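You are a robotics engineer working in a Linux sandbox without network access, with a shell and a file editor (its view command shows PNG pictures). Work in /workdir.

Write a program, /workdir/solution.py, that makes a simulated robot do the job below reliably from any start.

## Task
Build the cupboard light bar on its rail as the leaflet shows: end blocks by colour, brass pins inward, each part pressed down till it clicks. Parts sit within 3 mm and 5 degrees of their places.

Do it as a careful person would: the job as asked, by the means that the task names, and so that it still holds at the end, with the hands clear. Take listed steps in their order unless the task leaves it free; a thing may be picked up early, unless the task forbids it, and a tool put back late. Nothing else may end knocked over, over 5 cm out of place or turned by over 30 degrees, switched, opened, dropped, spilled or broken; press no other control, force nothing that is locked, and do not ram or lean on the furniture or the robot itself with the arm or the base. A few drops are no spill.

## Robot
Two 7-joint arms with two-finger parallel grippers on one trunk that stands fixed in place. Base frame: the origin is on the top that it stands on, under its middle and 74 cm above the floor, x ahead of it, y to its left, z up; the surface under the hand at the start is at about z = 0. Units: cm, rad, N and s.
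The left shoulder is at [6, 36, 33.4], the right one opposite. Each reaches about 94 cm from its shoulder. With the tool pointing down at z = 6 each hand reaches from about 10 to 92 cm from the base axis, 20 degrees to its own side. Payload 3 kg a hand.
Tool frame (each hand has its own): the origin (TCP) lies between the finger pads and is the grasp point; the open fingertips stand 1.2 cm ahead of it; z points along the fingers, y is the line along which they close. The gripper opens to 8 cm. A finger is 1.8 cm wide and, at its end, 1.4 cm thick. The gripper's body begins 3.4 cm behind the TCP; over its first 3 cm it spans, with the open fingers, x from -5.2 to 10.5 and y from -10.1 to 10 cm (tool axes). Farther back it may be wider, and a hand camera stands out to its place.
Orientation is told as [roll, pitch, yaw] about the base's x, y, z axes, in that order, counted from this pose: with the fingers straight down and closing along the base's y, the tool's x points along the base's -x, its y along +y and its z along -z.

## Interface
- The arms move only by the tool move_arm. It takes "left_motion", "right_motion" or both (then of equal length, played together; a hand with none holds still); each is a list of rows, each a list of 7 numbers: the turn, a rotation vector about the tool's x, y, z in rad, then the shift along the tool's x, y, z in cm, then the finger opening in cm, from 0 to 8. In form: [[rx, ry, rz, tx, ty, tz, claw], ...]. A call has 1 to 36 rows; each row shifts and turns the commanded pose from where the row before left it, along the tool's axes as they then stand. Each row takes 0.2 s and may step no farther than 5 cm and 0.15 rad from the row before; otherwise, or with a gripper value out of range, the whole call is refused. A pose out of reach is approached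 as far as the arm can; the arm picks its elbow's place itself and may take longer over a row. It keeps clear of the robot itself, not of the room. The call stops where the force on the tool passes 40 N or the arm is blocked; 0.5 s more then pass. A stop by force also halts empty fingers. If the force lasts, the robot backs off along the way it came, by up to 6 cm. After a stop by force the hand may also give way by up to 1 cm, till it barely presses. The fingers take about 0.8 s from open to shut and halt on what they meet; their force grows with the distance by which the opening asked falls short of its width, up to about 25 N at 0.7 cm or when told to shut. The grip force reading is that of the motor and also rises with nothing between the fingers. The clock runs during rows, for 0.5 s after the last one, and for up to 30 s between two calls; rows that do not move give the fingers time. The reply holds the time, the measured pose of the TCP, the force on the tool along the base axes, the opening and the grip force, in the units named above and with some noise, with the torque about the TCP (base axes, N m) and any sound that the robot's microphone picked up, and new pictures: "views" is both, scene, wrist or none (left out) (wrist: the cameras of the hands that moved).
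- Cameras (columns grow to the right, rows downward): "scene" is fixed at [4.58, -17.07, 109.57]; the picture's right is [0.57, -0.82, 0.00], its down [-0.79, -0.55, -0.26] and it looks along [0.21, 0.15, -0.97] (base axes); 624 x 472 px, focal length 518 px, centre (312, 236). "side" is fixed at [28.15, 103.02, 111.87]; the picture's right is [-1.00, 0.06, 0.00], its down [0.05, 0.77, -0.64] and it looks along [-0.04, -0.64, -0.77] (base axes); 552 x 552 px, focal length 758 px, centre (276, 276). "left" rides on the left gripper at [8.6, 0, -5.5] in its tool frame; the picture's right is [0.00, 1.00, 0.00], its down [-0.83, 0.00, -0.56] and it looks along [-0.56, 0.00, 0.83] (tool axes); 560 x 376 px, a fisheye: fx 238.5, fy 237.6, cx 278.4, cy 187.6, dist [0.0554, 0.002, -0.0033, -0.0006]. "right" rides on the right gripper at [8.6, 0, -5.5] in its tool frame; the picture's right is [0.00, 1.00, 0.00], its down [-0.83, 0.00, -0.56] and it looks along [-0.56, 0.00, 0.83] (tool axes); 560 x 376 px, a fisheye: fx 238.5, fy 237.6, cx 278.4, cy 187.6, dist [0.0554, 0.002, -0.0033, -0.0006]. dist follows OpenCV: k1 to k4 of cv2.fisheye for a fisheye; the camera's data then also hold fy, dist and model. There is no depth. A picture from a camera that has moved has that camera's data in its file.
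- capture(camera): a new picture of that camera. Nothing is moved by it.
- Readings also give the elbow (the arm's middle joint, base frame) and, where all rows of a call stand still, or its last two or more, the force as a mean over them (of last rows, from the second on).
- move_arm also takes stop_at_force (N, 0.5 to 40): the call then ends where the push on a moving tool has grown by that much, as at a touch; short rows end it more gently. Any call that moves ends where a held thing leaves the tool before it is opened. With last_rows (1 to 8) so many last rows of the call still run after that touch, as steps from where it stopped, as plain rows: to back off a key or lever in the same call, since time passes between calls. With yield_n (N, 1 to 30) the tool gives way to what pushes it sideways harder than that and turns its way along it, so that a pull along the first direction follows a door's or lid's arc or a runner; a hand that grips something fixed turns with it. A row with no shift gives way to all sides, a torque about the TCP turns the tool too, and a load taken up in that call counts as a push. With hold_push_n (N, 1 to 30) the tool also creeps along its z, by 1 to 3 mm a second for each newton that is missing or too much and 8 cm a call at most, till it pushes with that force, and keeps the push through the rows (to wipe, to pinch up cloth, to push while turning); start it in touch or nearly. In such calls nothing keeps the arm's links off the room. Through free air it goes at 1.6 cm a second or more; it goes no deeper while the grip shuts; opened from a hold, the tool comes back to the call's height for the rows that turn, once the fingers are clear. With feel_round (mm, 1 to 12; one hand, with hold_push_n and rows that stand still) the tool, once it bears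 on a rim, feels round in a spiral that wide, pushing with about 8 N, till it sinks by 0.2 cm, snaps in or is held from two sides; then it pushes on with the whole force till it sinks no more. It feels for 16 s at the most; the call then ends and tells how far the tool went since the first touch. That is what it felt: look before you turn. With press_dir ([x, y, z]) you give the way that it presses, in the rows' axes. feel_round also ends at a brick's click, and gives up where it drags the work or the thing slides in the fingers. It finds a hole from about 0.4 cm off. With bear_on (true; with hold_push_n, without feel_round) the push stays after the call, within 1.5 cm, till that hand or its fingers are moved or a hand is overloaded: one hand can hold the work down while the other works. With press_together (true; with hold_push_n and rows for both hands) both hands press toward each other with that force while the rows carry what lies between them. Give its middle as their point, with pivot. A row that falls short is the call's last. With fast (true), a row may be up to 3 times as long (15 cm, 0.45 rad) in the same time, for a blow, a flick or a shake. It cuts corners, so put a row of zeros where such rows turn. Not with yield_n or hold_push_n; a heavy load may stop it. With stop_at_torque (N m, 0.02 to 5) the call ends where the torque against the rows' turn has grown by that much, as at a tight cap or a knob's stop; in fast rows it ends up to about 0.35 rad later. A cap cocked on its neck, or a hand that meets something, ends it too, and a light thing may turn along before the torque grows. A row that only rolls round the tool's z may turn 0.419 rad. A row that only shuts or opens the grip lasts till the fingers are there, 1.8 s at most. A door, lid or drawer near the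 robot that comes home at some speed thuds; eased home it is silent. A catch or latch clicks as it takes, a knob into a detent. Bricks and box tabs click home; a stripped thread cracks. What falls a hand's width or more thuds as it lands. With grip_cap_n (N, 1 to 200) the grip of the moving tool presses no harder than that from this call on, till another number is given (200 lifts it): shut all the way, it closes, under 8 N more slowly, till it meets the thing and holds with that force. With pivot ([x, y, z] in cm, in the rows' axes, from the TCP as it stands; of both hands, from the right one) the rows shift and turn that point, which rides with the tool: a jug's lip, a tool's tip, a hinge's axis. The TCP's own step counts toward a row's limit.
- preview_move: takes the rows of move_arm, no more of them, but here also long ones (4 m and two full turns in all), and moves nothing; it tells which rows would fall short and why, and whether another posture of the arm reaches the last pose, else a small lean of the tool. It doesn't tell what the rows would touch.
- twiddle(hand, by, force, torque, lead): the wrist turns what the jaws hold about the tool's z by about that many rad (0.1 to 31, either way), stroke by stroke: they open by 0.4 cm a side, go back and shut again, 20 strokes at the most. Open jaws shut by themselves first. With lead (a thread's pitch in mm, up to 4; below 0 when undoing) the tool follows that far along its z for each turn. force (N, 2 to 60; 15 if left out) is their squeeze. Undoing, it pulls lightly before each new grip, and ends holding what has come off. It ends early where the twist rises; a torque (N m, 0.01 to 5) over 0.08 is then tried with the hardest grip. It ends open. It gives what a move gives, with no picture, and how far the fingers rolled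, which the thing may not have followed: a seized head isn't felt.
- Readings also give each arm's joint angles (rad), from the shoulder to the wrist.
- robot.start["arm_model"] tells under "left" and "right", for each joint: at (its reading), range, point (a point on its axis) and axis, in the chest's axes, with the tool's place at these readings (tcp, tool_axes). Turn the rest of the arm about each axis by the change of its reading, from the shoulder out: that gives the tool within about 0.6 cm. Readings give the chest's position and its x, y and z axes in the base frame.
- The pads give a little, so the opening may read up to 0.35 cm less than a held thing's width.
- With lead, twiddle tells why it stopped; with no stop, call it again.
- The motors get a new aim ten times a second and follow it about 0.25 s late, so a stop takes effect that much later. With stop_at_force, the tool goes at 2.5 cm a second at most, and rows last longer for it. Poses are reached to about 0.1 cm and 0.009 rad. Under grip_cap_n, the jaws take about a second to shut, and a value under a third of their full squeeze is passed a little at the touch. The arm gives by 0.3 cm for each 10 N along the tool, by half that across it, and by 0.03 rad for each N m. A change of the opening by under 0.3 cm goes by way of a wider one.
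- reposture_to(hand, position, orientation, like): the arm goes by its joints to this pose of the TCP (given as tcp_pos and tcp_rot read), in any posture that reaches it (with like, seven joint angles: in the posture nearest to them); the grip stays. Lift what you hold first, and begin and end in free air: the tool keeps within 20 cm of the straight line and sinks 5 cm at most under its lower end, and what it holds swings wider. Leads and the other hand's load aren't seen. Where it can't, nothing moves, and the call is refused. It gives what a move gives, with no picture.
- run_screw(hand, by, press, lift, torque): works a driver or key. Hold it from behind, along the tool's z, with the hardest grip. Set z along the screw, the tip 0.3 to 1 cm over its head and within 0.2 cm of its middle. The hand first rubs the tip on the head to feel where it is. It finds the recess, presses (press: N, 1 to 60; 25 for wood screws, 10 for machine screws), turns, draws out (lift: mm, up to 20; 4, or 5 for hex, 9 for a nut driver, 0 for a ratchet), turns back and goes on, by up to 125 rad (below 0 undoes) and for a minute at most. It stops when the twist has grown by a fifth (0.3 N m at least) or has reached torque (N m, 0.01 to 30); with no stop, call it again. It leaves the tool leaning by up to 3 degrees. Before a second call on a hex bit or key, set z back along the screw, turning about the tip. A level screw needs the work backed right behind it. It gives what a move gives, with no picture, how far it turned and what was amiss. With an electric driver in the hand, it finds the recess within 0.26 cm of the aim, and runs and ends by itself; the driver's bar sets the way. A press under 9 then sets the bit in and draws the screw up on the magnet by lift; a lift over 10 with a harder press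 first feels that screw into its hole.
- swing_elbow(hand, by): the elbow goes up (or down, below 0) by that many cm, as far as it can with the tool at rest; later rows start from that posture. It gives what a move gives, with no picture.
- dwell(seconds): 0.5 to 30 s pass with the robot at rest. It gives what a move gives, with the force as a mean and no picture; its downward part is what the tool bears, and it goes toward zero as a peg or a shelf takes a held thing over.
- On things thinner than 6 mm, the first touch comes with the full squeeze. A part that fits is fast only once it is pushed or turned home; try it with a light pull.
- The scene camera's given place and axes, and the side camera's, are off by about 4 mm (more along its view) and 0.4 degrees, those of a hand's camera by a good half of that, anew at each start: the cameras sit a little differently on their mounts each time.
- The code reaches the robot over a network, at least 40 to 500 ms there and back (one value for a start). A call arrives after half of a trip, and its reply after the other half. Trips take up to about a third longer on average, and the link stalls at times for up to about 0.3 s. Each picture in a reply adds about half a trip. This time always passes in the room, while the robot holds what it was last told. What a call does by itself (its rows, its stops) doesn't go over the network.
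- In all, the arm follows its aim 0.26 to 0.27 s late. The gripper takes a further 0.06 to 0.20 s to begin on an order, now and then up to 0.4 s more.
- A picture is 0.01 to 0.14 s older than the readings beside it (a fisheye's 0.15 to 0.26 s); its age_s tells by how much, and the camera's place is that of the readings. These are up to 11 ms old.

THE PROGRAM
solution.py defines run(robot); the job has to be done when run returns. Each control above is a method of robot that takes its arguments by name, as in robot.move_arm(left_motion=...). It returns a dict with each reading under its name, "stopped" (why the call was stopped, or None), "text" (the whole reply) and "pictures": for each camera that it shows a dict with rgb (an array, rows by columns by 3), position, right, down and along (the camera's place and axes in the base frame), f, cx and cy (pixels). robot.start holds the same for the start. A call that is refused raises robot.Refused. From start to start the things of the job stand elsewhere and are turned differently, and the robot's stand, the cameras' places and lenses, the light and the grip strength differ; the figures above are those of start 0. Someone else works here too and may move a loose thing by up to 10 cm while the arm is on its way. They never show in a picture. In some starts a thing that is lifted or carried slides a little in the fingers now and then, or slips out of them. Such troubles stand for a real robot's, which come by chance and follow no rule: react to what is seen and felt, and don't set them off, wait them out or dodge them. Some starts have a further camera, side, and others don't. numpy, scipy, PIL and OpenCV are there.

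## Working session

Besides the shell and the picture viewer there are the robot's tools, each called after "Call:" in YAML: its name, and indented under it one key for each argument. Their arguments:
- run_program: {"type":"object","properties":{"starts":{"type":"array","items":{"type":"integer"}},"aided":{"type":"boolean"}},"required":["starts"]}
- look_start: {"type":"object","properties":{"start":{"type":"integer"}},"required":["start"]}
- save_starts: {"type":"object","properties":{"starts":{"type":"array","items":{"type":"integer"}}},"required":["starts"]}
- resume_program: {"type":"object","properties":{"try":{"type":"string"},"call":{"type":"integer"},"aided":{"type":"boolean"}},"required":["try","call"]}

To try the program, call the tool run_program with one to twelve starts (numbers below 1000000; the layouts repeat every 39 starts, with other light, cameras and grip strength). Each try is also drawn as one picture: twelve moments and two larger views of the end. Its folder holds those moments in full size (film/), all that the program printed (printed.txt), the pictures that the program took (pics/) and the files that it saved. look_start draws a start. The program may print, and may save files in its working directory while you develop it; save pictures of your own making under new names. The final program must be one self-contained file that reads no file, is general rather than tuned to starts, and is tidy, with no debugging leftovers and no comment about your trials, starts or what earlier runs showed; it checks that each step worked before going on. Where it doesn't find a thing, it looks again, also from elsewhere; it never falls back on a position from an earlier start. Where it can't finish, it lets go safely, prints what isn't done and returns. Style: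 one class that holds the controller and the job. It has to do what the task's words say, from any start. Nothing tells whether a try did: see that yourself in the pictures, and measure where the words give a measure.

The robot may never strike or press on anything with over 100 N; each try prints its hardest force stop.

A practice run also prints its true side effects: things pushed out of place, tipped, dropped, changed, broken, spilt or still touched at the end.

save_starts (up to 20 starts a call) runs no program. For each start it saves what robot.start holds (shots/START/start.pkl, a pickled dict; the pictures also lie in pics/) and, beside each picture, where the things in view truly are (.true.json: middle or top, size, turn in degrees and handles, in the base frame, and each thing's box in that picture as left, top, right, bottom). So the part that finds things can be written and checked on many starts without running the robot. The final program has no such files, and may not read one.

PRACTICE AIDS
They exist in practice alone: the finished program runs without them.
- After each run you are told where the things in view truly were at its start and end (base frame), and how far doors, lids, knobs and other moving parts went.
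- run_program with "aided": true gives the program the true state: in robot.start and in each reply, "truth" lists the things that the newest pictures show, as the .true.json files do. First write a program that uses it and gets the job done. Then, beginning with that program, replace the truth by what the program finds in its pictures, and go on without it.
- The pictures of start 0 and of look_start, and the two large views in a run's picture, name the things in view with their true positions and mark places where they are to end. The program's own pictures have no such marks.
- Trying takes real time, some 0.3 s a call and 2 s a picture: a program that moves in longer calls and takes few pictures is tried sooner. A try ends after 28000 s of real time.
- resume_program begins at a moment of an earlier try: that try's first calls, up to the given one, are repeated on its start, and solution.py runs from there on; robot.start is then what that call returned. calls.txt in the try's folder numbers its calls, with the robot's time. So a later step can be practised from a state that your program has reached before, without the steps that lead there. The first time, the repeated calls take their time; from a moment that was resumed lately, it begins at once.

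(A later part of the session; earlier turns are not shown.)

```bash
cd /workdir/dev && cat sight.py | head -270
```

```text
from motion import *
#--
SIZE = {'lamp': (4.95, 1.4, 1.4), 'power block': (2.05, 1.4, 1.4), 'sensor block': (2.05, 1.4, 1.4),
        'link': (1.4, 0.9, 1.4), 'cover': (3.45, 1.8, 2.3), 'rail': (25.25, 2.2, 1.2)}
PLACES = {'lamp': [(u, 0.5, 0) for u in (-15, -5, 5, 15)], 'power block': [(-22.05, 0.5, 0)],
          'sensor block': [(22.05, 0.5, np.pi)], 'link': [(u, 1.9, 0) for u in (-20, -10, 0, 10, 20)],
          'cover': [(u, 0.5, 0) for u in (-15, -5, 5, 15)]}
TINT = {'bright': (.58, .58, .58), 'dark': (-.58, -.58, -.58), 'orange': (.7, 0, -.7), 'red': (.8, -.4, -.4),
        'blue': (-.7, 0, .7), 'any': (0, 0, 0)}
TABLE, ORANGE, RED, BLUE, DARK, WHITE = range(6)
# How much each of these colour classes, and being seen at all, speaks for a kind of part.
LOOKS = {'lamp': (0, 0, 0, 0, 1, 0.9, 0), 'power block': (0, 0, 1, 0, 0.3, 0, 0), 'sensor block': (0, 0, 0, 1, 0.3, 0, 0),
         'link': (0, 1, 0, 0, 0, 0, 0), 'cover': (-0.9, -0.9, -0.9, -0.9, -0.6, 0.1, 0.9)}
OUTLINE, CREASE, PRINT = range(3)
FLAT = (3, 3, 1e-3, 1e-4, 1e-4, 0.3)
FREE = (1, 1, 1, 0.3, 0.3, 0.3)
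MOUNT = (0.3, 0.3, 0.4, 0.006, 0.006, 0.006)
BEVEL = 0.03
SHRINK = 0.2
LEAFLET_SLOPE = 1.65


def ramp(value, low, high):
    return np.clip((value - low) / (high - low), 0, 1)


def outline(kind):
    """Points along the four long edges of a thing's box."""
    length, width, height = SIZE[kind]
    return np.array(list(product(np.linspace(-length, length, int(length) + 2), (-width, width), (0, height))))


def middle(thing):
    return thing.pose[:3, 3] + thing.pose[:3, 2] * SIZE[thing.kind][2] / 2


def lies_flat(thing):
    return thing.pose[2, 2] > 0.995 and thing.pose[2, 3] < 0.3


def flattened(frame):
    return pose(*frame[:2, 3], yaw=heading(frame))


def box_edges(low, high, tint, mode, step=0.2):
    """Sample points on a box's edges; each row: point, tangent, the two faces' normals, tint, mode."""
    rows, unit, ends = [], np.eye(3), (low, high)
    for axis, a, b in product(range(2 if mode == PRINT else 3), (0, 1), (1,) if mode == PRINT else (0, 1)):
        i, j = np.delete(range(3), axis)
        count = max(1, int((high[axis] - low[axis] - 0.4) / step + 1.01))
        for along in (low[axis] + high[axis]) / 2 + (np.arange(count) - (count - 1) / 2) * step:
            point = unit[axis] * along + unit[i] * ends[a][i] + unit[j] * ends[b][j]
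            rows.append([*point, *unit[axis], *unit[j] * (2 * b - 1), *unit[i] * (2 * a - 1), *TINT[tint], mode])
    return np.array(rows)


def openings(spots, length=0.25, width=0.25):
    """The edges of dark openings in a part's underside."""
    rows = np.vstack([box_edges((x - length, -width, 0), (x + length, width, 0), 'dark', PRINT, 0.15) for x in spots])
    rows[:, [5, 8, 11]] *= -1
    return rows


def shape_of(kind):
    """The edges by which a thing is fitted to a picture, and the boxes that it fills."""
    length, width, height = np.subtract(SIZE[kind], BEVEL)
    body = ((-length, -width, BEVEL), (length, width, height))
    pin = lambda x: ((x - 0.25, -0.25, 1.4), (x + 0.25, 0.25, 2.15))
    if kind == 'lamp':
        edges = [box_edges(*body, 'dark', OUTLINE, 0.35), box_edges((-3.375, -0.92, 0), (3.375, 0.92, 1.42), 'bright', PRINT)]
        edges += [box_edges((x - 0.255, -0.255, 0), (x + 0.255, 0.255, 1.45), 'orange', PRINT) for x in np.arange(-2, 3) * 1.3]
        return np.vstack(edges + [openings((-3, 3))]), [body, pin(-4.25), pin(4.25)]
    if kind == 'link':
        return np.vstack([box_edges(*body, 'orange', OUTLINE, 0.12), openings((-0.75, 0.75))]), [body]
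    if kind == 'cover':
        roof = ((-length, -1.5, 2 + BEVEL), (length, 1.5, height))
        walls = [((-length, y, BEVEL), (length, y + 0.3 - 2 * BEVEL, 2)) for y in (-width, 1.5 + BEVEL)]
        edges = [box_edges(*box, 'any', CREASE) for box in (body, roof, *walls)] + [openings([0], length, 1.5)]
        return np.vstack([rows[rows[:, 3 + axis] == 1] for rows, axis in zip(edges, (0, 1, 2, 2, 0))]), [body]
    if kind != 'rail':
        edges = np.vstack([box_edges(*body, 'red' if kind == 'power block' else 'blue', CREASE), openings((-1, 1))])
        return edges, [body, pin(1.35), ((-1.75, -0.75, 1.4), (-0.25, 0.75, 2.25))]
    edges = box_edges((-24.7, -2.18, 0), (24.7, 2.18, 0.85), 'bright', OUTLINE, 0.5)
    edges, boxes = [edges[edges[:, 3] == 1]], [((-24.7, y - 0.14, 0), (24.7, y + 0.14, 0.85)) for y in (-2.04, 2.04)]
    for end, tint in ((-1, 'red'), (1, 'blue')):
        boxes.append(((end * 24.97 - 0.25, -width, BEVEL), (end * 24.97 + 0.25, width, height)))
        cap = box_edges(*boxes[-1], tint, OUTLINE)
        edges += [cap[abs(cap[:, 0]) > 24.8], box_edges((end * 22.39 - 2.19, -1.68, 0), (end * 22.39 + 2.19, 1.68, 0.51), tint, PRINT)]
    return np.vstack(edges), boxes


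def hidden(eye, points, solids):
    """Which points lie behind one of the boxes, as seen from the eye."""
    out = np.zeros(len(points), bool)
    for frame, boxes in solids:
        origin = (eye - frame[:3, 3]) @ frame[:3, :3]
        rays = (points - eye) @ frame[:3, :3] + 1e-9
        low, high = (np.swapaxes(boxes, 0, 1)[:, :, None] - origin) / rays
        enter, leave = np.minimum(low, high).max(-1), np.maximum(low, high).min(-1)
        out |= ((enter < leave) & (leave > 0) & ((1 - enter) * np.linalg.norm(rays, axis=1) > 0.15)).any(0)
    return out


class Sight(Motion):
    def __init__(self, robot):
        super().__init__(robot)
        self.shapes = {kind: shape_of(kind) for kind in SIZE}
        self.mounts = {camera: np.eye(4) for camera in ('scene',) + HANDS}
        self.table_hues = {camera: [] for camera in self.mounts}
        self.rail = None
        self.loose = []
        self.seated = []

    def look(self, camera):
        reply = self.robot.capture(camera=camera)
        self.listen(reply)
        return self.view_of(camera, reply['pictures'][camera])

    def view_of(self, camera, picture):
        frame = np.eye(4)
        frame[:3] = np.transpose([picture[key] for key in ('right', 'down', 'along', 'position')])
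        lens = (lambda angle: angle * np.polyval([*picture['dist'][::-1], 1], angle * angle)) if picture.get('model') == 'fisheye' else np.tan
        view = SimpleNamespace(camera=camera, frame=frame, rgb=picture['rgb'].astype(np.float32), lens=lens,
                               focal=np.array([picture['f'], picture.get('fy', picture['f'])]), centre=np.array([picture['cx'], picture['cy']]))
        height, width = view.rgb.shape[:2]
        pixels = np.dstack(np.meshgrid(np.arange(1.5, width, 4), np.arange(1.5, height, 4)))
        flat = (pixels.reshape(-1, 2) - view.centre) / view.focal
        radius = np.linalg.norm(flat, axis=1)
        angle = np.interp(radius, lens(np.linspace(0, 1.5, 300)), np.linspace(0, 1.5, 300))
        rays = np.c_[flat * (np.sin(angle) / radius)[:, None], np.cos(angle)] @ frame[:3, :3].T
        blocked = self.robot_in_view(camera, frame[:3, 3], rays) | (camera in HANDS) & (radius * view.focal[0] > width / 2 - 14)
        view.free = cv2.resize(1 - blocked.reshape(pixels.shape[:2]).astype(np.float32), (width, height))
        ground = frame[0, 3] - rays[:, 0] * frame[2, 3] / np.minimum(rays[:, 2], -1e-3)
        view.colours = self.colours(view, (~blocked & (rays[:, 2] < -0.6) & (ground > 0) & (ground < 52)).reshape(pixels.shape[:2]))
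        return view

    def robot_in_view(self, camera, eye, rays):
        balls = [(0, 0, z, 5) for z in range(2, 45, 4)]
        solids = []
        for hand in HANDS:
            centres, radii = self.arm_balls(hand, self.joints(hand)[None])
            balls += [(*centre, radius + 1.5) for centre, radius in zip(centres[0, ARM], radii[ARM])]
            balls += [(*self.arms[hand].points[0, :2], z, 9) for z in range(5, 42, 6)]
            half = self.reply[hand + '_opening'] / 2
            boxes = [((-3, -10.5, -11), (3, 10.5, -3.2))] + [((-4.5, -4.5, -30), (4.5, 4.5, -11)), ((-5, -2, -9), (11, 2, -4))] * (hand != camera)
            for side in (-1, 1):
                for (x, y0, z0), (y1, z1) in (((1.0, -0.05, -1.2), (1.4, 1.3)), ((1.2, 0.3, -3.6), (2.8, -0.7))):
                    y0, y1 = sorted((side * (half + y0), side * (half + y1)))
                    boxes.append(((-x, y0, z0), (x, y1, z1)))
            solids.append((self.tool(hand), boxes))
        balls = np.array(balls)
        offsets = balls[:, :3] - eye
        tangents = np.sqrt(np.maximum((offsets ** 2).sum(1) - balls[:, 3] ** 2, 1))
        outside = np.linalg.norm(offsets, axis=1) > balls[:, 3]
        return (rays @ offsets.T > tangents)[:, outside].any(1) | hidden(eye, eye + 200 * rays, solids)

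    def colours(self, view, bench):
        """Per pixel, how well it matches each colour class, judged against the table's own colour."""
        rgb = cv2.GaussianBlur(view.rgb, (0, 0), 0.7) + 3
        coarse = cv2.resize(rgb, bench.shape[::-1], interpolation=cv2.INTER_AREA)
        blueness, light = np.log(coarse[..., 2] / coarse[..., 0]), np.log(coarse.mean(2))
        hues = self.table_hues[view.camera]
        if bench.sum() > 300 and view.frame[2, 3] > 25:
            hue = np.percentile(blueness[bench], 70, method='nearest')
            for _ in range(5):
                hue = blueness[bench & (abs(blueness - hue) < 0.03)].mean()
            hues.append(hue)
        table = abs(blueness - np.median(hues or [0.04])) < 0.035
        table = table & bench if (table & bench).sum() > 50 else table | (table.sum() < 50)
        table &= abs(light - np.percentile(light[table], 50, method='nearest')) < 0.35
        level = np.median(light[table])
        weight = table.astype(np.float32)
        local = level + cv2.GaussianBlur((light - level) * weight, (0, 0), 9) / (cv2.GaussianBlur(weight, (0, 0), 9) + 0.02)
        tone = np.median(coarse[table] / coarse[table].mean(1, keepdims=True), 0)
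        red, green, blue = np.moveaxis(rgb / tone / np.exp(cv2.resize(local, rgb.shape[1::-1]))[..., None], -1, 0)
        light, warmth = np.log((red + green + blue) / 3), np.log(red / blue)
        hue = (green - blue) / np.maximum(red - blue, 0.05)
        smooth = cv2.GaussianBlur(warmth, (0, 0), 1.0)
        vivid, dull = ramp(warmth, 0.35, 0.75), ramp(abs(warmth), 0.5, 0.3)
        return np.dstack([
            ramp(smooth, 0.06, 0.03) * ramp(smooth, -0.16, -0.1) * ramp(light, -0.6, -0.4) * ramp(light, 0.3, 0.2),
            vivid * ramp(hue, 0.2, 0.3) * ramp(hue, 0.54, 0.47), vivid * ramp(hue, 0.27, 0.17) * ramp(light, -1.4, -1.1),
            ramp(warmth, -0.35, -0.6) * ramp(light, -1.3, -1.0), dull * ramp(light, -0.4, -0.7),
            dull * ramp(light, 0.08, 0.24) * ramp(smooth, 0.02, 0.05), np.ones_like(light)]).astype(np.float32) * view.free[..., None]

    def camera_frame(self, view):
        return view.frame @ self.mounts[view.camera]

    def project(self, view, points):
        frame = self.camera_frame(view)
        x, y, z = (frame[:3, :3].T @ (points - frame[:3, 3]).reshape(-1, 3).T)
        radius = np.sqrt(x * x + y * y) + 1e-9
        scale = view.lens(np.minimum(np.arctan2(radius, z), 1.5)) / radius
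        return (view.centre + view.focal * np.c_[x * scale, y * scale]).reshape(points.shape[:-1] + (2,))

    @staticmethod
    def sample(image, pixels):
        pixels = pixels.astype(np.float32)
        return cv2.remap(image, pixels[..., 0], pixels[..., 1], cv2.INTER_LINEAR)

    def top_view(self, views, grid, height):
        """The colour classes on a level plane, averaged over the views; the last channel tells what was seen at all."""
        points = np.dstack([grid, np.full(grid.shape[:2], height)])
        total = 0
        for view in views:
            rays = view.frame[:3, 3] - points
            weight = (rays[..., 2] / np.linalg.norm(rays, axis=2)) ** 4 + 1e-3
            total = total + self.sample(view.colours, self.project(view, points)) * weight[..., None].astype(np.float32)
        return total / (total[..., -1:] + 1e-4)

    @staticmethod
    def match(layers, limit, step):
        """Peaks of a template made of nested rectangles; each layer: map, weight, outer and inner half sizes."""
        reach = int(max(np.hypot(*layer[2]) for layer in layers) / step) + 1
        x, y = np.meshgrid(*[np.arange(-reach, reach + 1) * step] * 2, indexing='ij')
        turns, scores = np.radians(np.arange(0, 180, 10)), []
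        for turn in turns:
            u, v = abs(x * np.cos(turn) + y * np.sin(turn)), abs(y * np.cos(turn) - x * np.sin(turn))
            score = 0
            for image, weight, *sizes in layers:
                outer, inner = (ramp(np.minimum(a - u, b - v), -step / 2, step / 2) * (a > 0) for a, b in sizes)
                score = score + weight * cv2.filter2D(image, -1, (outer - inner) / (outer - inner).sum(), borderType=cv2.BORDER_CONSTANT)
            scores.append(score)
        best = np.max(scores, 0)
        peaks = np.argwhere((best > limit) & (best == ndimage.maximum_filter(best, int(2.5 / step))))
        return sorted(((best[i, j], i, j, turns[np.argmax([s[i, j] for s in scores])]) for i, j in peaks), reverse=True)[:8]

    def candidates(self, views, low, high):
        """Likely poses of things that lie flat in this rectangle of the table, best first."""
        step = 0.25
        grid = np.dstack(np.meshgrid(np.arange(low[0], high[0], step), np.arange(low[1], high[1], step), indexing='ij'))
        foot, top, roof = (self.top_view(views, grid, height) for height in (0.2, 1.35, 2.3))
        found = []
        for kind in PLACES:
            half, none = np.array(SIZE[kind][:2]), (0, 0)
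            if kind == 'lamp':
                shade = top[..., DARK] - top[..., WHITE]
                layers = [(shade, 0.7, half, (3.5, 1.0)), (shade, -0.4, (3.3, 0.8), none), (np.minimum(foot, top)[..., DARK], -0.5, half + 0.7, half)]
            else:
                colour = {'link': ORANGE, 'power block': RED, 'sensor block': BLUE, 'cover': WHITE}[kind]
                image = roof[..., WHITE] if kind == 'cover' else np.minimum(foot, top)[..., colour].copy()
                layers = [(image, 1.3 if 'block' in kind else 1, half, none), (image, -1, half + 0.7, half)]
            layers.append((np.maximum(foot, roof)[..., TABLE], 0.4, half + 1.6, half + 0.6))
            found += [SimpleNamespace(kind=kind, pose=pose(*grid[i, j], yaw=turn), score=score) for score, i, j, turn in self.match(layers, 0.72, step)]
        return found

    def find_pin(self, block, views):
        """Turns a block's frame so that its x points at the brass pin, away from the black knob."""
        if 'block' not in block.kind:
            return
        spots = apply(block.pose, np.array([[(end + dx, dy, 1.8) for dx, dy in product((-0.3, 0, 0.3), repeat=2)] for end in (1, -1)]))
        vote = 0
        for view in views:
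            pixels = self.project(view, spots)
            ahead, behind = self.sample(view.rgb, pixels).max(2).mean(1)
            vote += self.sample(view.free, pixels).min() * (ahead - behind) / np.sum((view.frame[:3, 3] - block.pose[:3, 3]) ** 2) ** 2
        block.pose = block.pose @ pose(yaw=np.pi * (vote < 0))

    def find_parts(self, views, low, high, doubt):
        """The parts that lie flat on the table within this rectangle, the surest first."""
        parts = [part for part in self.candidates(views, low, high) if self.box_gap(self.rail, part.pose[:3, 3]) > 0.1]
        if parts:
            self.fit(parts + [self.rail], views, (0.6, 0.4, 0.25, 0.15, 0.1), calibrate=('scene',) + HANDS, doubt=doubt)
        found = []
        for part in sorted(parts, key=lambda part: -part.support - part.score):
            if part.support > 0.5 and all(self.box_gap(other, part.pose[:3, 3]) > 0.1 for other in found):
                found.append(part)
                self.find_pin(part, views)
        return found
```

```bash
cd /workdir/dev && cat sight.py | sed -n 271,510p
```

```text
    def tinted(self, kind, view):
        """The view with a single colour class, that of a kind of part; it counts less where a known thing may be its cause."""
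        image = cv2.morphologyEx(np.clip(view.colours @ np.float32(LOOKS[kind]), 0, 1), cv2.MORPH_CLOSE, np.ones((7, 7)))
        known = np.zeros_like(image)
        for thing in self.things():
            if thing.kind in (kind, 'rail') or {kind, thing.kind} == {'lamp', 'cover'}:
                rings = self.project(view, apply(thing.pose, outline(thing.kind))).reshape(-1, 4, 2)
                for piece in np.hstack([rings[1:], rings[:-1]]):
                    cv2.fillConvexPoly(known, cv2.convexHull(piece.astype(np.int32)), 1)
        return SimpleNamespace(**{**vars(view), 'colours': np.dstack([image * (1 - 0.35 * known), view.free])})

    def colour_boxes(self, kind, views, spot, reach):
        """Poses near a spot, in any attitude, in which all views show a part's box filled with its colour; best first."""
        step, half = 0.3, np.multiply(SIZE[kind], (1, 1, 0.5))
        across = np.arange(-reach - half[0], reach + half[0], step)
        grid = np.dstack(np.meshgrid(spot[0] + across, spot[1] + across, indexing='ij'))
        cells = np.stack([np.dstack([grid, np.full(grid.shape[:2], z)]) for z in np.arange(step / 2, 8, step)], 2)
        views = [self.tinted(kind, view) for view in views]
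        volume = np.dstack([self.top_view(views, grid, z)[..., 0] for z in cells[0, 0, :, 2]]) ** 2
        for thing in self.things():
            volume[self.box_gap(thing, cells) < 0] = 0
        lattice = np.array(list(product(np.linspace(-1, 1, int(half[0]) + 2), (-1, 0, 1), (-1, 0, 1))))
        lattice = lattice[abs(lattice).max(1) == 1]
        chance = volume.ravel() ** 3 * (abs(cells[..., :2] - spot[:2]).max(-1) < reach).ravel() + 1e-9
        centres = self.random.choice(cells.reshape(-1, 3), 3000, p=chance / chance.sum())
        boxes = pose(*centres.T, *self.random.uniform(-1, 1, (3, 3000)) * ((np.pi,), (1.6 if half[0] < 4 else 0.5,), (np.pi,)))
        for spread in np.geomspace(1, 0.1, 12):
            inside, around = (ndimage.map_coordinates(volume, np.moveaxis(apply(boxes, lattice * (half + margin)) - cells[0, 0, 0], -1, 0) / step, order=1).mean(1)
                              for margin in (-0.2, 0.5))
            order = np.argsort(0.5 * around - inside)
            kept = order[:1]
            while len(kept) < 12:
                alike = abs(abs(np.linalg.inv(boxes[kept[-1]]) @ boxes[order])[:, :3] - np.eye(4)[:3]) @ (1, 1, 1, 0.4)
                order = order[alike.max(1) > 0.6]
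                kept = np.r_[kept, order[:1] if len(order) else kept[:1]]
            best = boxes[kept]
            jitter = self.random.normal(size=(6, 100, 1)) * spread * np.array([0.6, 0.6, 0.6, 0.5, 0.8 / half[0], 0.8 / half[0]])[:, None, None]
            boxes = np.concatenate([best, (best @ pose(*jitter)).reshape(-1, 4, 4)])
        return best

    def find_tumbled(self, kind, views, spot):
        """The pose of the part of this kind that lies near the spot in whatever attitude; None if there is none."""
        centre, parts, mounts = pose(z=SIZE[kind][2] / 2), [], self.mounts
        rolls = pose(roll=np.arange(4) * np.pi / 2)
        boxes = (self.colour_boxes(kind, views, spot, 4)[:, None] @ rolls).reshape(-1, 4, 4)
        for _ in range(3):
            for box in boxes:
                parts.append(SimpleNamespace(kind=kind, pose=box @ np.linalg.inv(centre)))
                self.fit(parts[-1:], views, (0.6, 0.4, 0.2, 0.15), [FREE])
            best = max(parts, key=lambda part: part.evidence)
            self.mounts, parts = dict(mounts), [best]
            self.fit(parts, views, (0.2, 0.15), [FREE], HANDS, 0.15)
            jitter = pose(*self.random.normal(size=(6, 4, 1)) * np.array([0.5, 0.3, 0.4, 0.4, 0.08, 0.08])[:, None, None] * [[0], [1], [1], [1]])
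            boxes = (best.pose @ centre @ jitter @ rolls).reshape(-1, 4, 4)
        level = SimpleNamespace(kind=kind, pose=flattened(best.pose))
        if best.pose[2, 2] > 0.95 and best.pose[2, 3] < 0.4:
            self.fit([level], views, (0.3, 0.2, 0.15), [FLAT], HANDS, 0.15)
            best = level if level.support > best.support - 0.06 else best
        self.find_pin(best, views)
        self.mounts = mounts
        debug(self, 'tumbled', views, best, spot)
        return (flattened(best.pose) if lies_flat(best) else best.pose) if best.support > 0.55 else None

    def things(self, but=None):
        """All that is known to lie on the table or to sit on the rail."""
        for part in self.seated:
            part.pose = self.rail.pose @ part.place
        return [thing for thing in self.loose + [self.rail] + self.seated if thing is not but]

    def model(self, thing):
        """Edges and boxes of a thing; the rail's include the parts that sit on it."""
        edges, boxes = self.shapes[thing.kind]
        for part in self.seated if thing.kind == 'rail' else ():
            more, solids = self.shapes[part.kind]
            more = more.copy()
            more[:, :3] = apply(part.place, more[:, :3])
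            more[:, 3:12] = (more[:, 3:12].reshape(-1, 3) @ part.place[:3, :3].T).reshape(-1, 9)
            edges, boxes = np.vstack([edges, more]), boxes + list(np.sort(apply(part.place, np.array(solids)), 1))
        return edges, boxes

    def edges(self, view, frame, edges, solids, reach):
        """Finds a model's edges in a picture: points, the pixel miss across each, its gradient in space, a weight,
        and whether it is on the outline."""
        camera = self.camera_frame(view)
        points = apply(frame, edges[:, :3])
        toward = (camera[:3, 3] - points) @ frame[:3, :3]
        distance = np.linalg.norm(toward, axis=1)
        first, second = (edges[:, 6:9] * toward).sum(1) > 0, (edges[:, 9:12] * toward).sum(1) > 0
        outline = np.where(edges[:, 15] == PRINT, first, first != second)
        pixels = self.project(view, points)
        keep = (outline | first & (edges[:, 15] == CREASE)) & (self.sample(view.free, pixels[None])[0] > 0.99)
        keep &= (pixels > 4).all(1) & (pixels < np.subtract(view.free.shape[::-1], 5)).all(1) & (distance < view.focal[0] / 3)
        keep[keep] = ~hidden(camera[:3, 3], points[keep], solids)
        if keep.sum() < 4:
            return None
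        edges, points, pixels, distance, first, outline = (a[keep] for a in (edges, points, pixels, distance, first, outline))
        slope = np.stack([self.project(view, points + 0.01 * axis) - pixels for axis in np.eye(3)], -1) / 0.01
        along = np.einsum('nij,nj->ni', slope, edges[:, 3:6] @ frame[:3, :3].T)
        along /= np.linalg.norm(along, axis=1, keepdims=True) + 1e-9
        across = along[:, ::-1] * (1, -1)
        inward = -np.where(first[:, None], edges[:, 9:12], edges[:, 6:9]) @ frame[:3, :3].T
        across *= np.sign(np.einsum('ni,nij,nj->n', across, slope, inward) + 1e-12)[:, None]
        span = np.clip(reach * view.focal[0] / distance, 1.6, 16)[:, None]
        offsets = np.arange(-np.ceil(span.max()) - 2, np.ceil(span.max()) + 2.1, 0.5)
        line = pixels[:, None] + offsets[:, None] * across[:, None]
        profile = np.mean([self.sample(view.rgb, line + shift * along[:, None]) for shift in (-1, 0, 1)], 0)
        change = ndimage.gaussian_filter1d(profile, 1.3, axis=1, order=1, mode='nearest') * 2
        tint = edges[:, None, 12:15] * outline[:, None, None]
        strength = np.where(tint.any(2), (change * tint).sum(2), np.linalg.norm(change, axis=2))
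        peak = (strength == ndimage.maximum_filter1d(strength, 3)) & (abs(offsets) <= span) & (strength > 2)
        score = peak * strength * np.exp(-(offsets / span) ** 2)
        index = np.clip(score.argmax(1), 1, len(offsets) - 2)
        before, middle, after = (strength[np.arange(len(index)), index + k] for k in (-1, 0, 1))
        miss = offsets[index] + np.clip(0.25 * (before - after) / np.minimum(before - 2 * middle + after, -1e-6), -0.5, 0.5)
        weight = peak.any(1) * ramp(middle, 0, 12) * np.where(outline, 1, 0.6)
        return points, miss, np.einsum('ni,nij->nj', across, slope), weight, outline & (edges[:, 15] != PRINT)

    def fit(self, things, views, reaches=(0.6, 0.3, 0.15, 0.1), freedom=None, calibrate=(), doubt=1.0):
        """Moves things (and the named cameras' mounts) till their edges match the pictures, and sets their support.
        Each has a seventh unknown: by how many pixels blur and rounded edges make it look smaller."""
        models = [self.model(thing) for thing in things]
        origins = [thing.pose for thing in things] + [self.mounts[camera] for camera in calibrate]
        prior = np.array(list(freedom or [FLAT] * len(things)) + [doubt * np.array(MOUNT)] * len(calibrate))
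        prior = np.diag((0.5 / np.c_[prior, np.full(len(prior), SHRINK)].ravel()) ** 2)
        state = np.zeros((len(origins), 7))
        for reach in reaches:
            solids = [(thing.pose, boxes) for thing, (_, boxes) in zip(things, models)]
            parts = [(np.zeros((0, state.size)), [], [], [])]
            for view, (index, thing) in product(views, enumerate(things)):
                found = self.edges(view, thing.pose, models[index][0], solids if len(things) < 4 else solids[index:index + 1], reach)
                if found:
                    points, miss, gradient, weight, outline = found
                    rows = np.zeros((len(points), *state.shape))
                    rows[:, index, 6] = outline
                    movers = [(index, thing.pose, 1)]
                    if view.camera in calibrate:
                        movers.append((len(things) + calibrate.index(view.camera), self.camera_frame(view), -1))
                    for slot, frame, sign in movers:
                        rows[:, slot, :6] = sign * np.hstack([gradient @ frame[:3, :3], np.cross(points - frame[:3, 3], gradient) @ frame[:3, :3]])
                    parts.append((rows.reshape(len(points), -1), miss, weight, np.full(len(points), index)))
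            rows, miss, weight, owner = (np.concatenate(column) for column in zip(*parts))
            left = miss
            for scale in (3, 1.5, 1, 0.7, 0.5)[0 if reach > 0.2 else 1:]:
                weighted = rows.T * weight ** 2 / (1 + (left / scale) ** 2)
                change = np.linalg.solve(weighted @ rows + prior, weighted @ miss - prior @ state.ravel())
                left = miss - rows @ change
            state[:, :6] += change.reshape(state.shape)[:, :6]
            moved = [origin @ pose(*shift[:6]) for origin, shift in zip(origins, state)]
            self.mounts.update(zip(calibrate, moved[len(things):]))
            for thing, frame in zip(things, moved):
                thing.pose = frame
        for index, thing in enumerate(things):
            own = owner == index
            hits = ((abs(left) < 0.8) & (weight > 0.15))[own].sum()
            thing.support, thing.evidence = hits / max(own.sum(), 20), hits - own.sum() / 2

    def find_rail(self, views):
        """The rail, known by its red and its blue end; None if these views don't show it."""
        step = 0.4
        grid = np.dstack(np.meshgrid(np.arange(0, 70, step), np.arange(-90, 120, step), indexing='ij'))
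        top = self.top_view(views, grid, 0.6)
        ends = []
        for colour in (RED, BLUE):
            image = cv2.GaussianBlur(top[..., colour], (0, 0), 1.2 / step)
            peaks = (image > 0.2) & (image == ndimage.maximum_filter(image, 9))
            ends.append(grid[peaks][np.argsort(-image[peaks])[:6]])
        rails = []
        for red, blue in product(*ends):
            if abs(np.linalg.norm(blue - red) - 45.3) < 2:
                rails.append(SimpleNamespace(kind='rail', pose=pose(*(red + blue) / 2, yaw=np.arctan2(*(blue - red)[::-1]))))
                self.fit(rails[-1:], views, (1.0, 0.6, 0.3))
        return max((rail for rail in rails if rail.support > 0.3), key=lambda rail: rail.support, default=None)

    def table_seen(self, views, points):
        """For each point, whether some view sees the bare table through it."""
        seen = np.zeros(len(points), bool)
        for view in views:
            open_ = np.flatnonzero(~seen & (points[:, 2] < view.frame[2, 3] - 3))
            pixels = np.rint(self.project(view, points[open_])).astype(int)
            table = np.pad(cv2.erode(view.colours[..., TABLE], np.ones((2, 2))) > 0.6, 1)
            seen[open_] = table[tuple(np.clip(pixels[:, ::-1] + 1, 0, np.subtract(table.shape, 1)).T)]
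        return seen

    def find_wall(self, views):
        """The wall stands where the table that is seen ends."""
        grid = np.stack(np.meshgrid(np.arange(0, 100, 0.5), np.arange(-60, 100, 1.), [0.], indexing='ij'), -1)
        counts = self.table_seen(views, grid.reshape(-1, 3)).reshape(grid.shape[:2]).sum(1)
        self.wall = 0.5 * np.argmax(np.r_[np.ones(90), counts[90:] >= 6, 0] == 0)

    def map_room(self, views, parts):
        """Carves away all space through which the table was seen; what is left, but for rail and parts, may be occupied."""
        self.corner = np.array([0, self.rail.pose[1, 3] - 70, CELL])
        shape = (int(self.wall / CELL) + 4, int(140 / CELL), int(CLUTTER_HEIGHT / CELL))
        cells = self.corner + CELL * np.moveaxis(np.indices(shape, np.float32), 0, -1)
        ground = cells[:, :, 0]
        allowed = (self.body_gap(ground) > 3) & (ground[..., 0] > 3)
        for thing, level in product([self.rail] + parts, (0, 3, 6)):
            allowed &= self.box_gap(thing, cells[:, :, level]) > 1.3
        solid = np.zeros(shape, bool)
        for level in range(shape[2]):
            solid[allowed, level] = ~self.table_seen(views, cells[allowed, level])
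            solid[..., level] = ndimage.binary_opening(solid[..., level], np.ones((2, 2)))
            allowed = solid[..., level].copy()
            if level % 3:
                allowed[1:] |= solid[:-1, :, level]
        self.add_leaflet(solid, cells)
        self.field = (ndimage.distance_transform_edt(~solid) * CELL - CELL / 2).astype(np.float32)

    def add_leaflet(self, solid, cells):
        """No view carves the space above the leaning leaflet, so it is put in as a slope from its long straight foot."""
        x, y, ground = cells[:, 0, 0, 0], cells[0, :, 0, 1], solid[..., 0]
        deep = ndimage.uniform_filter1d(ground.astype(float), int(7 / CELL), axis=0, origin=-int(3.5 / CELL))
        deep = ground & (deep > 0.75) & (x > self.rail.pose[0, 3] + 5)[:, None]
        front = x[deep.argmax(0)]
        rows = deep.any(0) & (front < self.wall - 10) & (abs(y - self.rail.pose[1, 3]) < 36)
        lines = np.array(list(product(np.arange(-0.3, 0.3, 0.01), np.arange(20, 70, 0.5))))
        hits = rows & (abs(lines[:, :1] * (y - y.mean()) + lines[:, 1:] - front) < 0.6)
        rows = hits[hits.sum(1).argmax()]
        if rows.sum() * CELL > 25:
            depth = cells[..., 0] - np.polyval(np.polyfit(y[rows], front[rows], 1), cells[..., 1])
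            aside = abs(cells[..., 1] - np.median(y[rows]))
            under = cells[..., 2] < LEAFLET_SLOPE * (depth + 0.6)
            solid &= under | (aside > 25) | (depth < -1)
            solid |= under & (aside < 20) & (cells[..., 2] < CLUTTER_HEIGHT - 1)

    def box_gap(self, thing, points):
        length, width, height = SIZE[thing.kind]
        height = height if thing.kind in ('rail', 'link') else 2.3
        local = (points - thing.pose[:3, 3]) @ thing.pose[:3, :3] - (0, 0, height / 2)
        outside = abs(local) - (length, width, height / 2)
        return np.linalg.norm(np.maximum(outside, 0), axis=-1) + np.minimum(outside.max(-1), 0)
```

```bash
cd /workdir/runs; ls 035_start16 | head -80 | tr '\n' ' '; echo; cat 035_start16/printed.txt; tail -5 035_start16/calls.txt | cut -c1-300; tail -8 035_start16/log.txt | cut -c1-250; echo; cat 035_start30/printed.txt; tail -5 035_start30/calls.txt | cut -c1-300; tail -12 035_start30/log.txt | cut -c1-250
```

```text
001_survey.pkl 002_pre.pkl 003_survey.pkl 004_pre.pkl 005_meas.pkl 006_meas.pkl 007_pre.pkl 008_meas.pkl 009_meas.pkl 010_pre.pkl 011_meas.pkl 012_meas.pkl 013_round.pkl 014_pre.pkl 015_meas.pkl 016_meas.pkl 017_round.pkl 018_pre.pkl 019_pre.pkl 020_meas.pkl 021_meas.pkl 022_pre.pkl 023_meas.pkl 024_meas.pkl 025_pre.pkl 026_meas.pkl 027_meas.pkl 028_pre.pkl 029_meas.pkl 030_meas.pkl 031_pre.pkl 032_meas.pkl 033_meas.pkl 034_round.pkl calls.txt film film.png log.txt pics printed.txt solution.py 
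350 614.1 s capture
351 616.3 s reposture_to
352 616.4 s capture
353 618.6 s reposture_to
354 618.7 s capture
  meas #32 rail 0.80 [-0.09 -0.11] -0.05 | firm 0.54 [0.09 0.02] | loose 0.34 [-0.85  0.4 ] 0.5  op 1.7
  meas #33 rail 0.84 [-0.03  0.01] 0.03 | firm 0.80 [0.01 0.01] | loose 0.64 [-0.58  0.31] 3.5  op 1.7
  before None [0.02 0.01 1.02]  [-0.9, 0.5, 0.1]
  568 heard snap
  press 12 [0.04 0.01 0.05] CLICK [0.0, -0.3, -0.4]
  571 SEATED link 9 
  584 it found no way there; nothing moved
  594 looked round #34 [17.34 33.96] 17

Setback: the lamp is not in the hand.
450 1001.7 s capture
451 1006.5 s reposture_to
452 1006.9 s capture
453 1010.4 s reposture_to
454 1010.8 s capture
  pre #37 sup 1.00 [0.08 0.02] 0.0
  meas #38 rail 0.92 [-0.19 -0.01] 0.01 | firm 0.79 [0.   0.01] | loose 0.71 [0.3 0.2] -3.8  op 1.72
  meas #39 rail 0.94 [ 0.03 -0.  ] 0.01 | firm 0.85 [ 0.02 -0.02] | loose 0.77 [0.34 0.22] -4.1  op 1.72
  before None [ 0.02 -0.06  1.03]  [-0.1, -0.4, 0.0]
  875 heard snap
  press 12 [0.03 0.   0.02] CLICK [-0.8, -0.6, 0.8]
  879 SEATED link 10 
  885 it found no way there; nothing moved
  904 it found no way there; nothing moved
  913 looked round #40 [15.73 41.15] 17
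913 SLIDE link [15.7 41.2] -> [23.7 41.2  0. ]  left cost 62.9 grip [-1.2 -0.2  2.8] [1. 0.] [1. 0.] q [-0.1  0.1 -0.   2.9 -0.2  1.1 -0. ]
  pre #41 sup 1.00 [-0.09 -0.  ] 0.8
```

```bash
cd /workdir/dev; cat replay.py twhy.py; cat /workdir/runs/035_start30/calls.txt | tail -30 | cut -c1-100; ls -la --time-style=full-iso /workdir/runs/035_start30 | tail -12; ls -la --time-style=full-iso /workdir/runs/035_start16 | tail -9; free -m
```

```text
import sys,time,pickle,glob,copy; sys.path.insert(0,'/workdir/dev')
from job import *; import util
from tclose import draw
np.set_printoptions(suppress=True,precision=2,linewidth=170)
def rv(T): return np.degrees(Rotation.from_matrix(T[:3,:3]).as_rotvec())
def load(run,n=None):
    f=run if n is None else glob.glob(f'/workdir/runs/{run}/{n:03d}_*.pkl')[0]
    d=pickle.load(open(f,'rb')); m=Job(SimpleNamespace(start=d['start'])); vars(m).update(d['state']); V=[]
    for v in d['views']:
        m.reply=v['read']; V.append(m.view_of(v['cam'],dict(v['pic'],rgb=cv2.imdecode(v['pic']['rgb'],1))))
    m.aim={h:m.tool(h) for h in HANDS}
    return m,V,d
if __name__=='__main__':
    ims=[]
    for a in sys.argv[2:]:
        m,V,d=load(sys.argv[1],int(a)); t=d['thing']
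        S=4; im=draw(m,V[0],[m.rail,t] if t is not m.rail else [t],S); c=(m.project(V[0],t.pose[None,:3,3])[0]*S).astype(int)
        ims.append(np.pad(im,((400,400),(400,400),(0,0)))[c[1]+400-260:c[1]+400+260,c[0]+400-230:c[0]+400+230])
    util.sheet(ims,4,'a.png')
from replay import *
from tplan import show
def ready(run,n):
    import os
    f=f'/tmp/map_{run}_{n}.pkl'; m,V,d=load(run,n)
    if not os.path.exists(f):
        m.map_room(V,m.loose); pickle.dump((m.field,m.corner),open(f,'wb'))
    m.field,m.corner=pickle.load(open(f,'rb'))
    for p in m.loose: vars(p).setdefault('detours',[]); vars(p).setdefault('refusals',[])
    return m
def hmap(m,x0,x1,y0,y1,s=1.):
    H=(m.field<=0).sum(2)*CELL; ys=np.arange(y0,y1,s); print('   ',''.join('%3d'%y for y in ys))
    for x in np.arange(x0,x1,s):
        print('%3d'%x,''.join('%3d'%v if v else '  .' for v in H[int(x/CELL),((ys-m.corner[1])/CELL).astype(int)]))
def why(m,xy):
    p=min(m.loose,key=lambda p:np.linalg.norm(p.pose[:2,3]-xy))
    print(p.kind,p.pose[:2,3],np.degrees(heading(p.pose)).round(),'wall',m.wall)
    for name,(tools,op,w,price) in (('pinch',m.pinches(p,True)),('poke',m.pokes(p))):
        room,body=m.hand_gaps(tools,op); st=m.stance_cost(tools,op,m.things(p)); ok=np.isfinite(st)
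        print('  ',name,len(tools),'room ok',(room>.3).sum(),'body ok',(body>.1).sum(),'best body %.1f'%body.max(),'both',((room>.3)&(body>.1)).sum(),'best min %.1f'%np.minimum(room,body).max(),'stance ok',ok.sum(),end=' ')
        if ok.any():
            for h in HANDS:
                q,good=m.postures(h,tools[ok]); r,b=m.gaps(h,q,4,with_hand=False); c=m.reach_cost(h,tools[ok])
                print('|',h,'ik',good.sum(),'room',(good&(r>.2)).sum(),'body',(good&(b>-.3)).sum(),'best %.1f'%(c+st[ok]+price[ok]).min(),end=' ')
        print()
    t=time.time()
    for x in islice(m.detour_plans([p]),3): show(x,t)
    return p
if __name__=='__main__':
    m=ready(sys.argv[1],int(sys.argv[2])); xy=np.array(sys.argv[3:5],float); why(m,xy)
    if len(sys.argv)>5: hmap(m,max(0,xy[0]-14),xy[0]+26,xy[1]-16,xy[1]+26,1.5)
425 952.3 s move_arm
426 954.5 s reposture_to
427 956.4 s move_arm
428 957.6 s reposture_to
429 958.0 s capture
430 958.7 s capture
431 959.3 s capture
432 963.7 s reposture_to
433 964.2 s capture
434 967.9 s reposture_to
435 968.4 s capture
436 970.8 s reposture_to
437 971.3 s capture
438 977.3 s reposture_to
439 977.7 s capture
440 980.3 s reposture_to
441 980.7 s capture
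442 984.4 s reposture_to
443 984.8 s capture
444 988.1 s reposture_to
445 988.5 s capture
446 991.7 s reposture_to
447 992.1 s capture
448 997.3 s reposture_to
449 1001.3 s reposture_to
450 1001.7 s capture
451 1006.5 s reposture_to
452 1006.9 s capture
453 1010.4 s reposture_to
454 1010.8 s capture
-rw-r--r--  1 agent agent  256163 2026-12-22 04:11:15.888630797 +0000 037_pre.pkl
-rw-r--r--  1 agent agent  253871 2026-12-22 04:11:39.828646240 +0000 038_meas.pkl
-rw-r--r--  1 agent agent  250174 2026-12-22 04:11:48.527780585 +0000 039_meas.pkl
-rw-r--r--  1 agent agent 8405897 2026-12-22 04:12:44.314337367 +0000 040_round.pkl
-rw-r--r--  1 agent agent  239246 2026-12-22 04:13:06.102337367 +0000 041_pre.pkl
-rw-r--r--  1 agent agent    9933 1970-01-01 00:00:00.000000000 +0000 calls.txt
drwxr-xr-x  2 agent agent    4096 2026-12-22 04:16:59.626337367 +0000 film
-rw-r--r--  1 agent agent 1464517 1970-01-01 00:00:00.000000000 +0000 film.png
-rw-r--r--  1 agent agent    7465 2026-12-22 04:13:06.102337367 +0000 log.txt
drwxr-xr-x  2 agent agent   12288 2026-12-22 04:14:45.500361262 +0000 pics
-rw-r--r--  1 agent agent      38 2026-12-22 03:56:22.870337367 +0000 printed.txt
-rw-r--r--  1 agent agent   97787 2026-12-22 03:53:11.705888607 +0000 solution.py
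-rw-r--r--  1 agent agent  243536 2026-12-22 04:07:22.269868788 +0000 033_meas.pkl
-rw-r--r--  1 agent agent 8379088 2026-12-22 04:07:52.758337367 +0000 034_round.pkl
-rw-r--r--  1 agent agent    7687 1970-01-01 00:00:00.000000000 +0000 calls.txt
drwxr-xr-x  2 agent agent    4096 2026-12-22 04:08:36.970337367 +0000 film
-rw-r--r--  1 agent agent 1417746 1970-01-01 00:00:00.000000000 +0000 film.png
-rw-r--r--  1 agent agent    5834 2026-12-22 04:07:52.758337367 +0000 log.txt
drwxr-xr-x  2 agent agent    4096 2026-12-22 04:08:12.190935409 +0000 pics
-rw-r--r--  1 agent agent       0 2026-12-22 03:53:07.679915177 +0000 printed.txt
-rw-r--r--  1 agent agent   97787 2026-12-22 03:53:06.949177360 +0000 solution.py
               total        used        free      shared  buff/cache   available
Mem:            3987         350        3208          13         655        3637
Swap:              0           0           0
```

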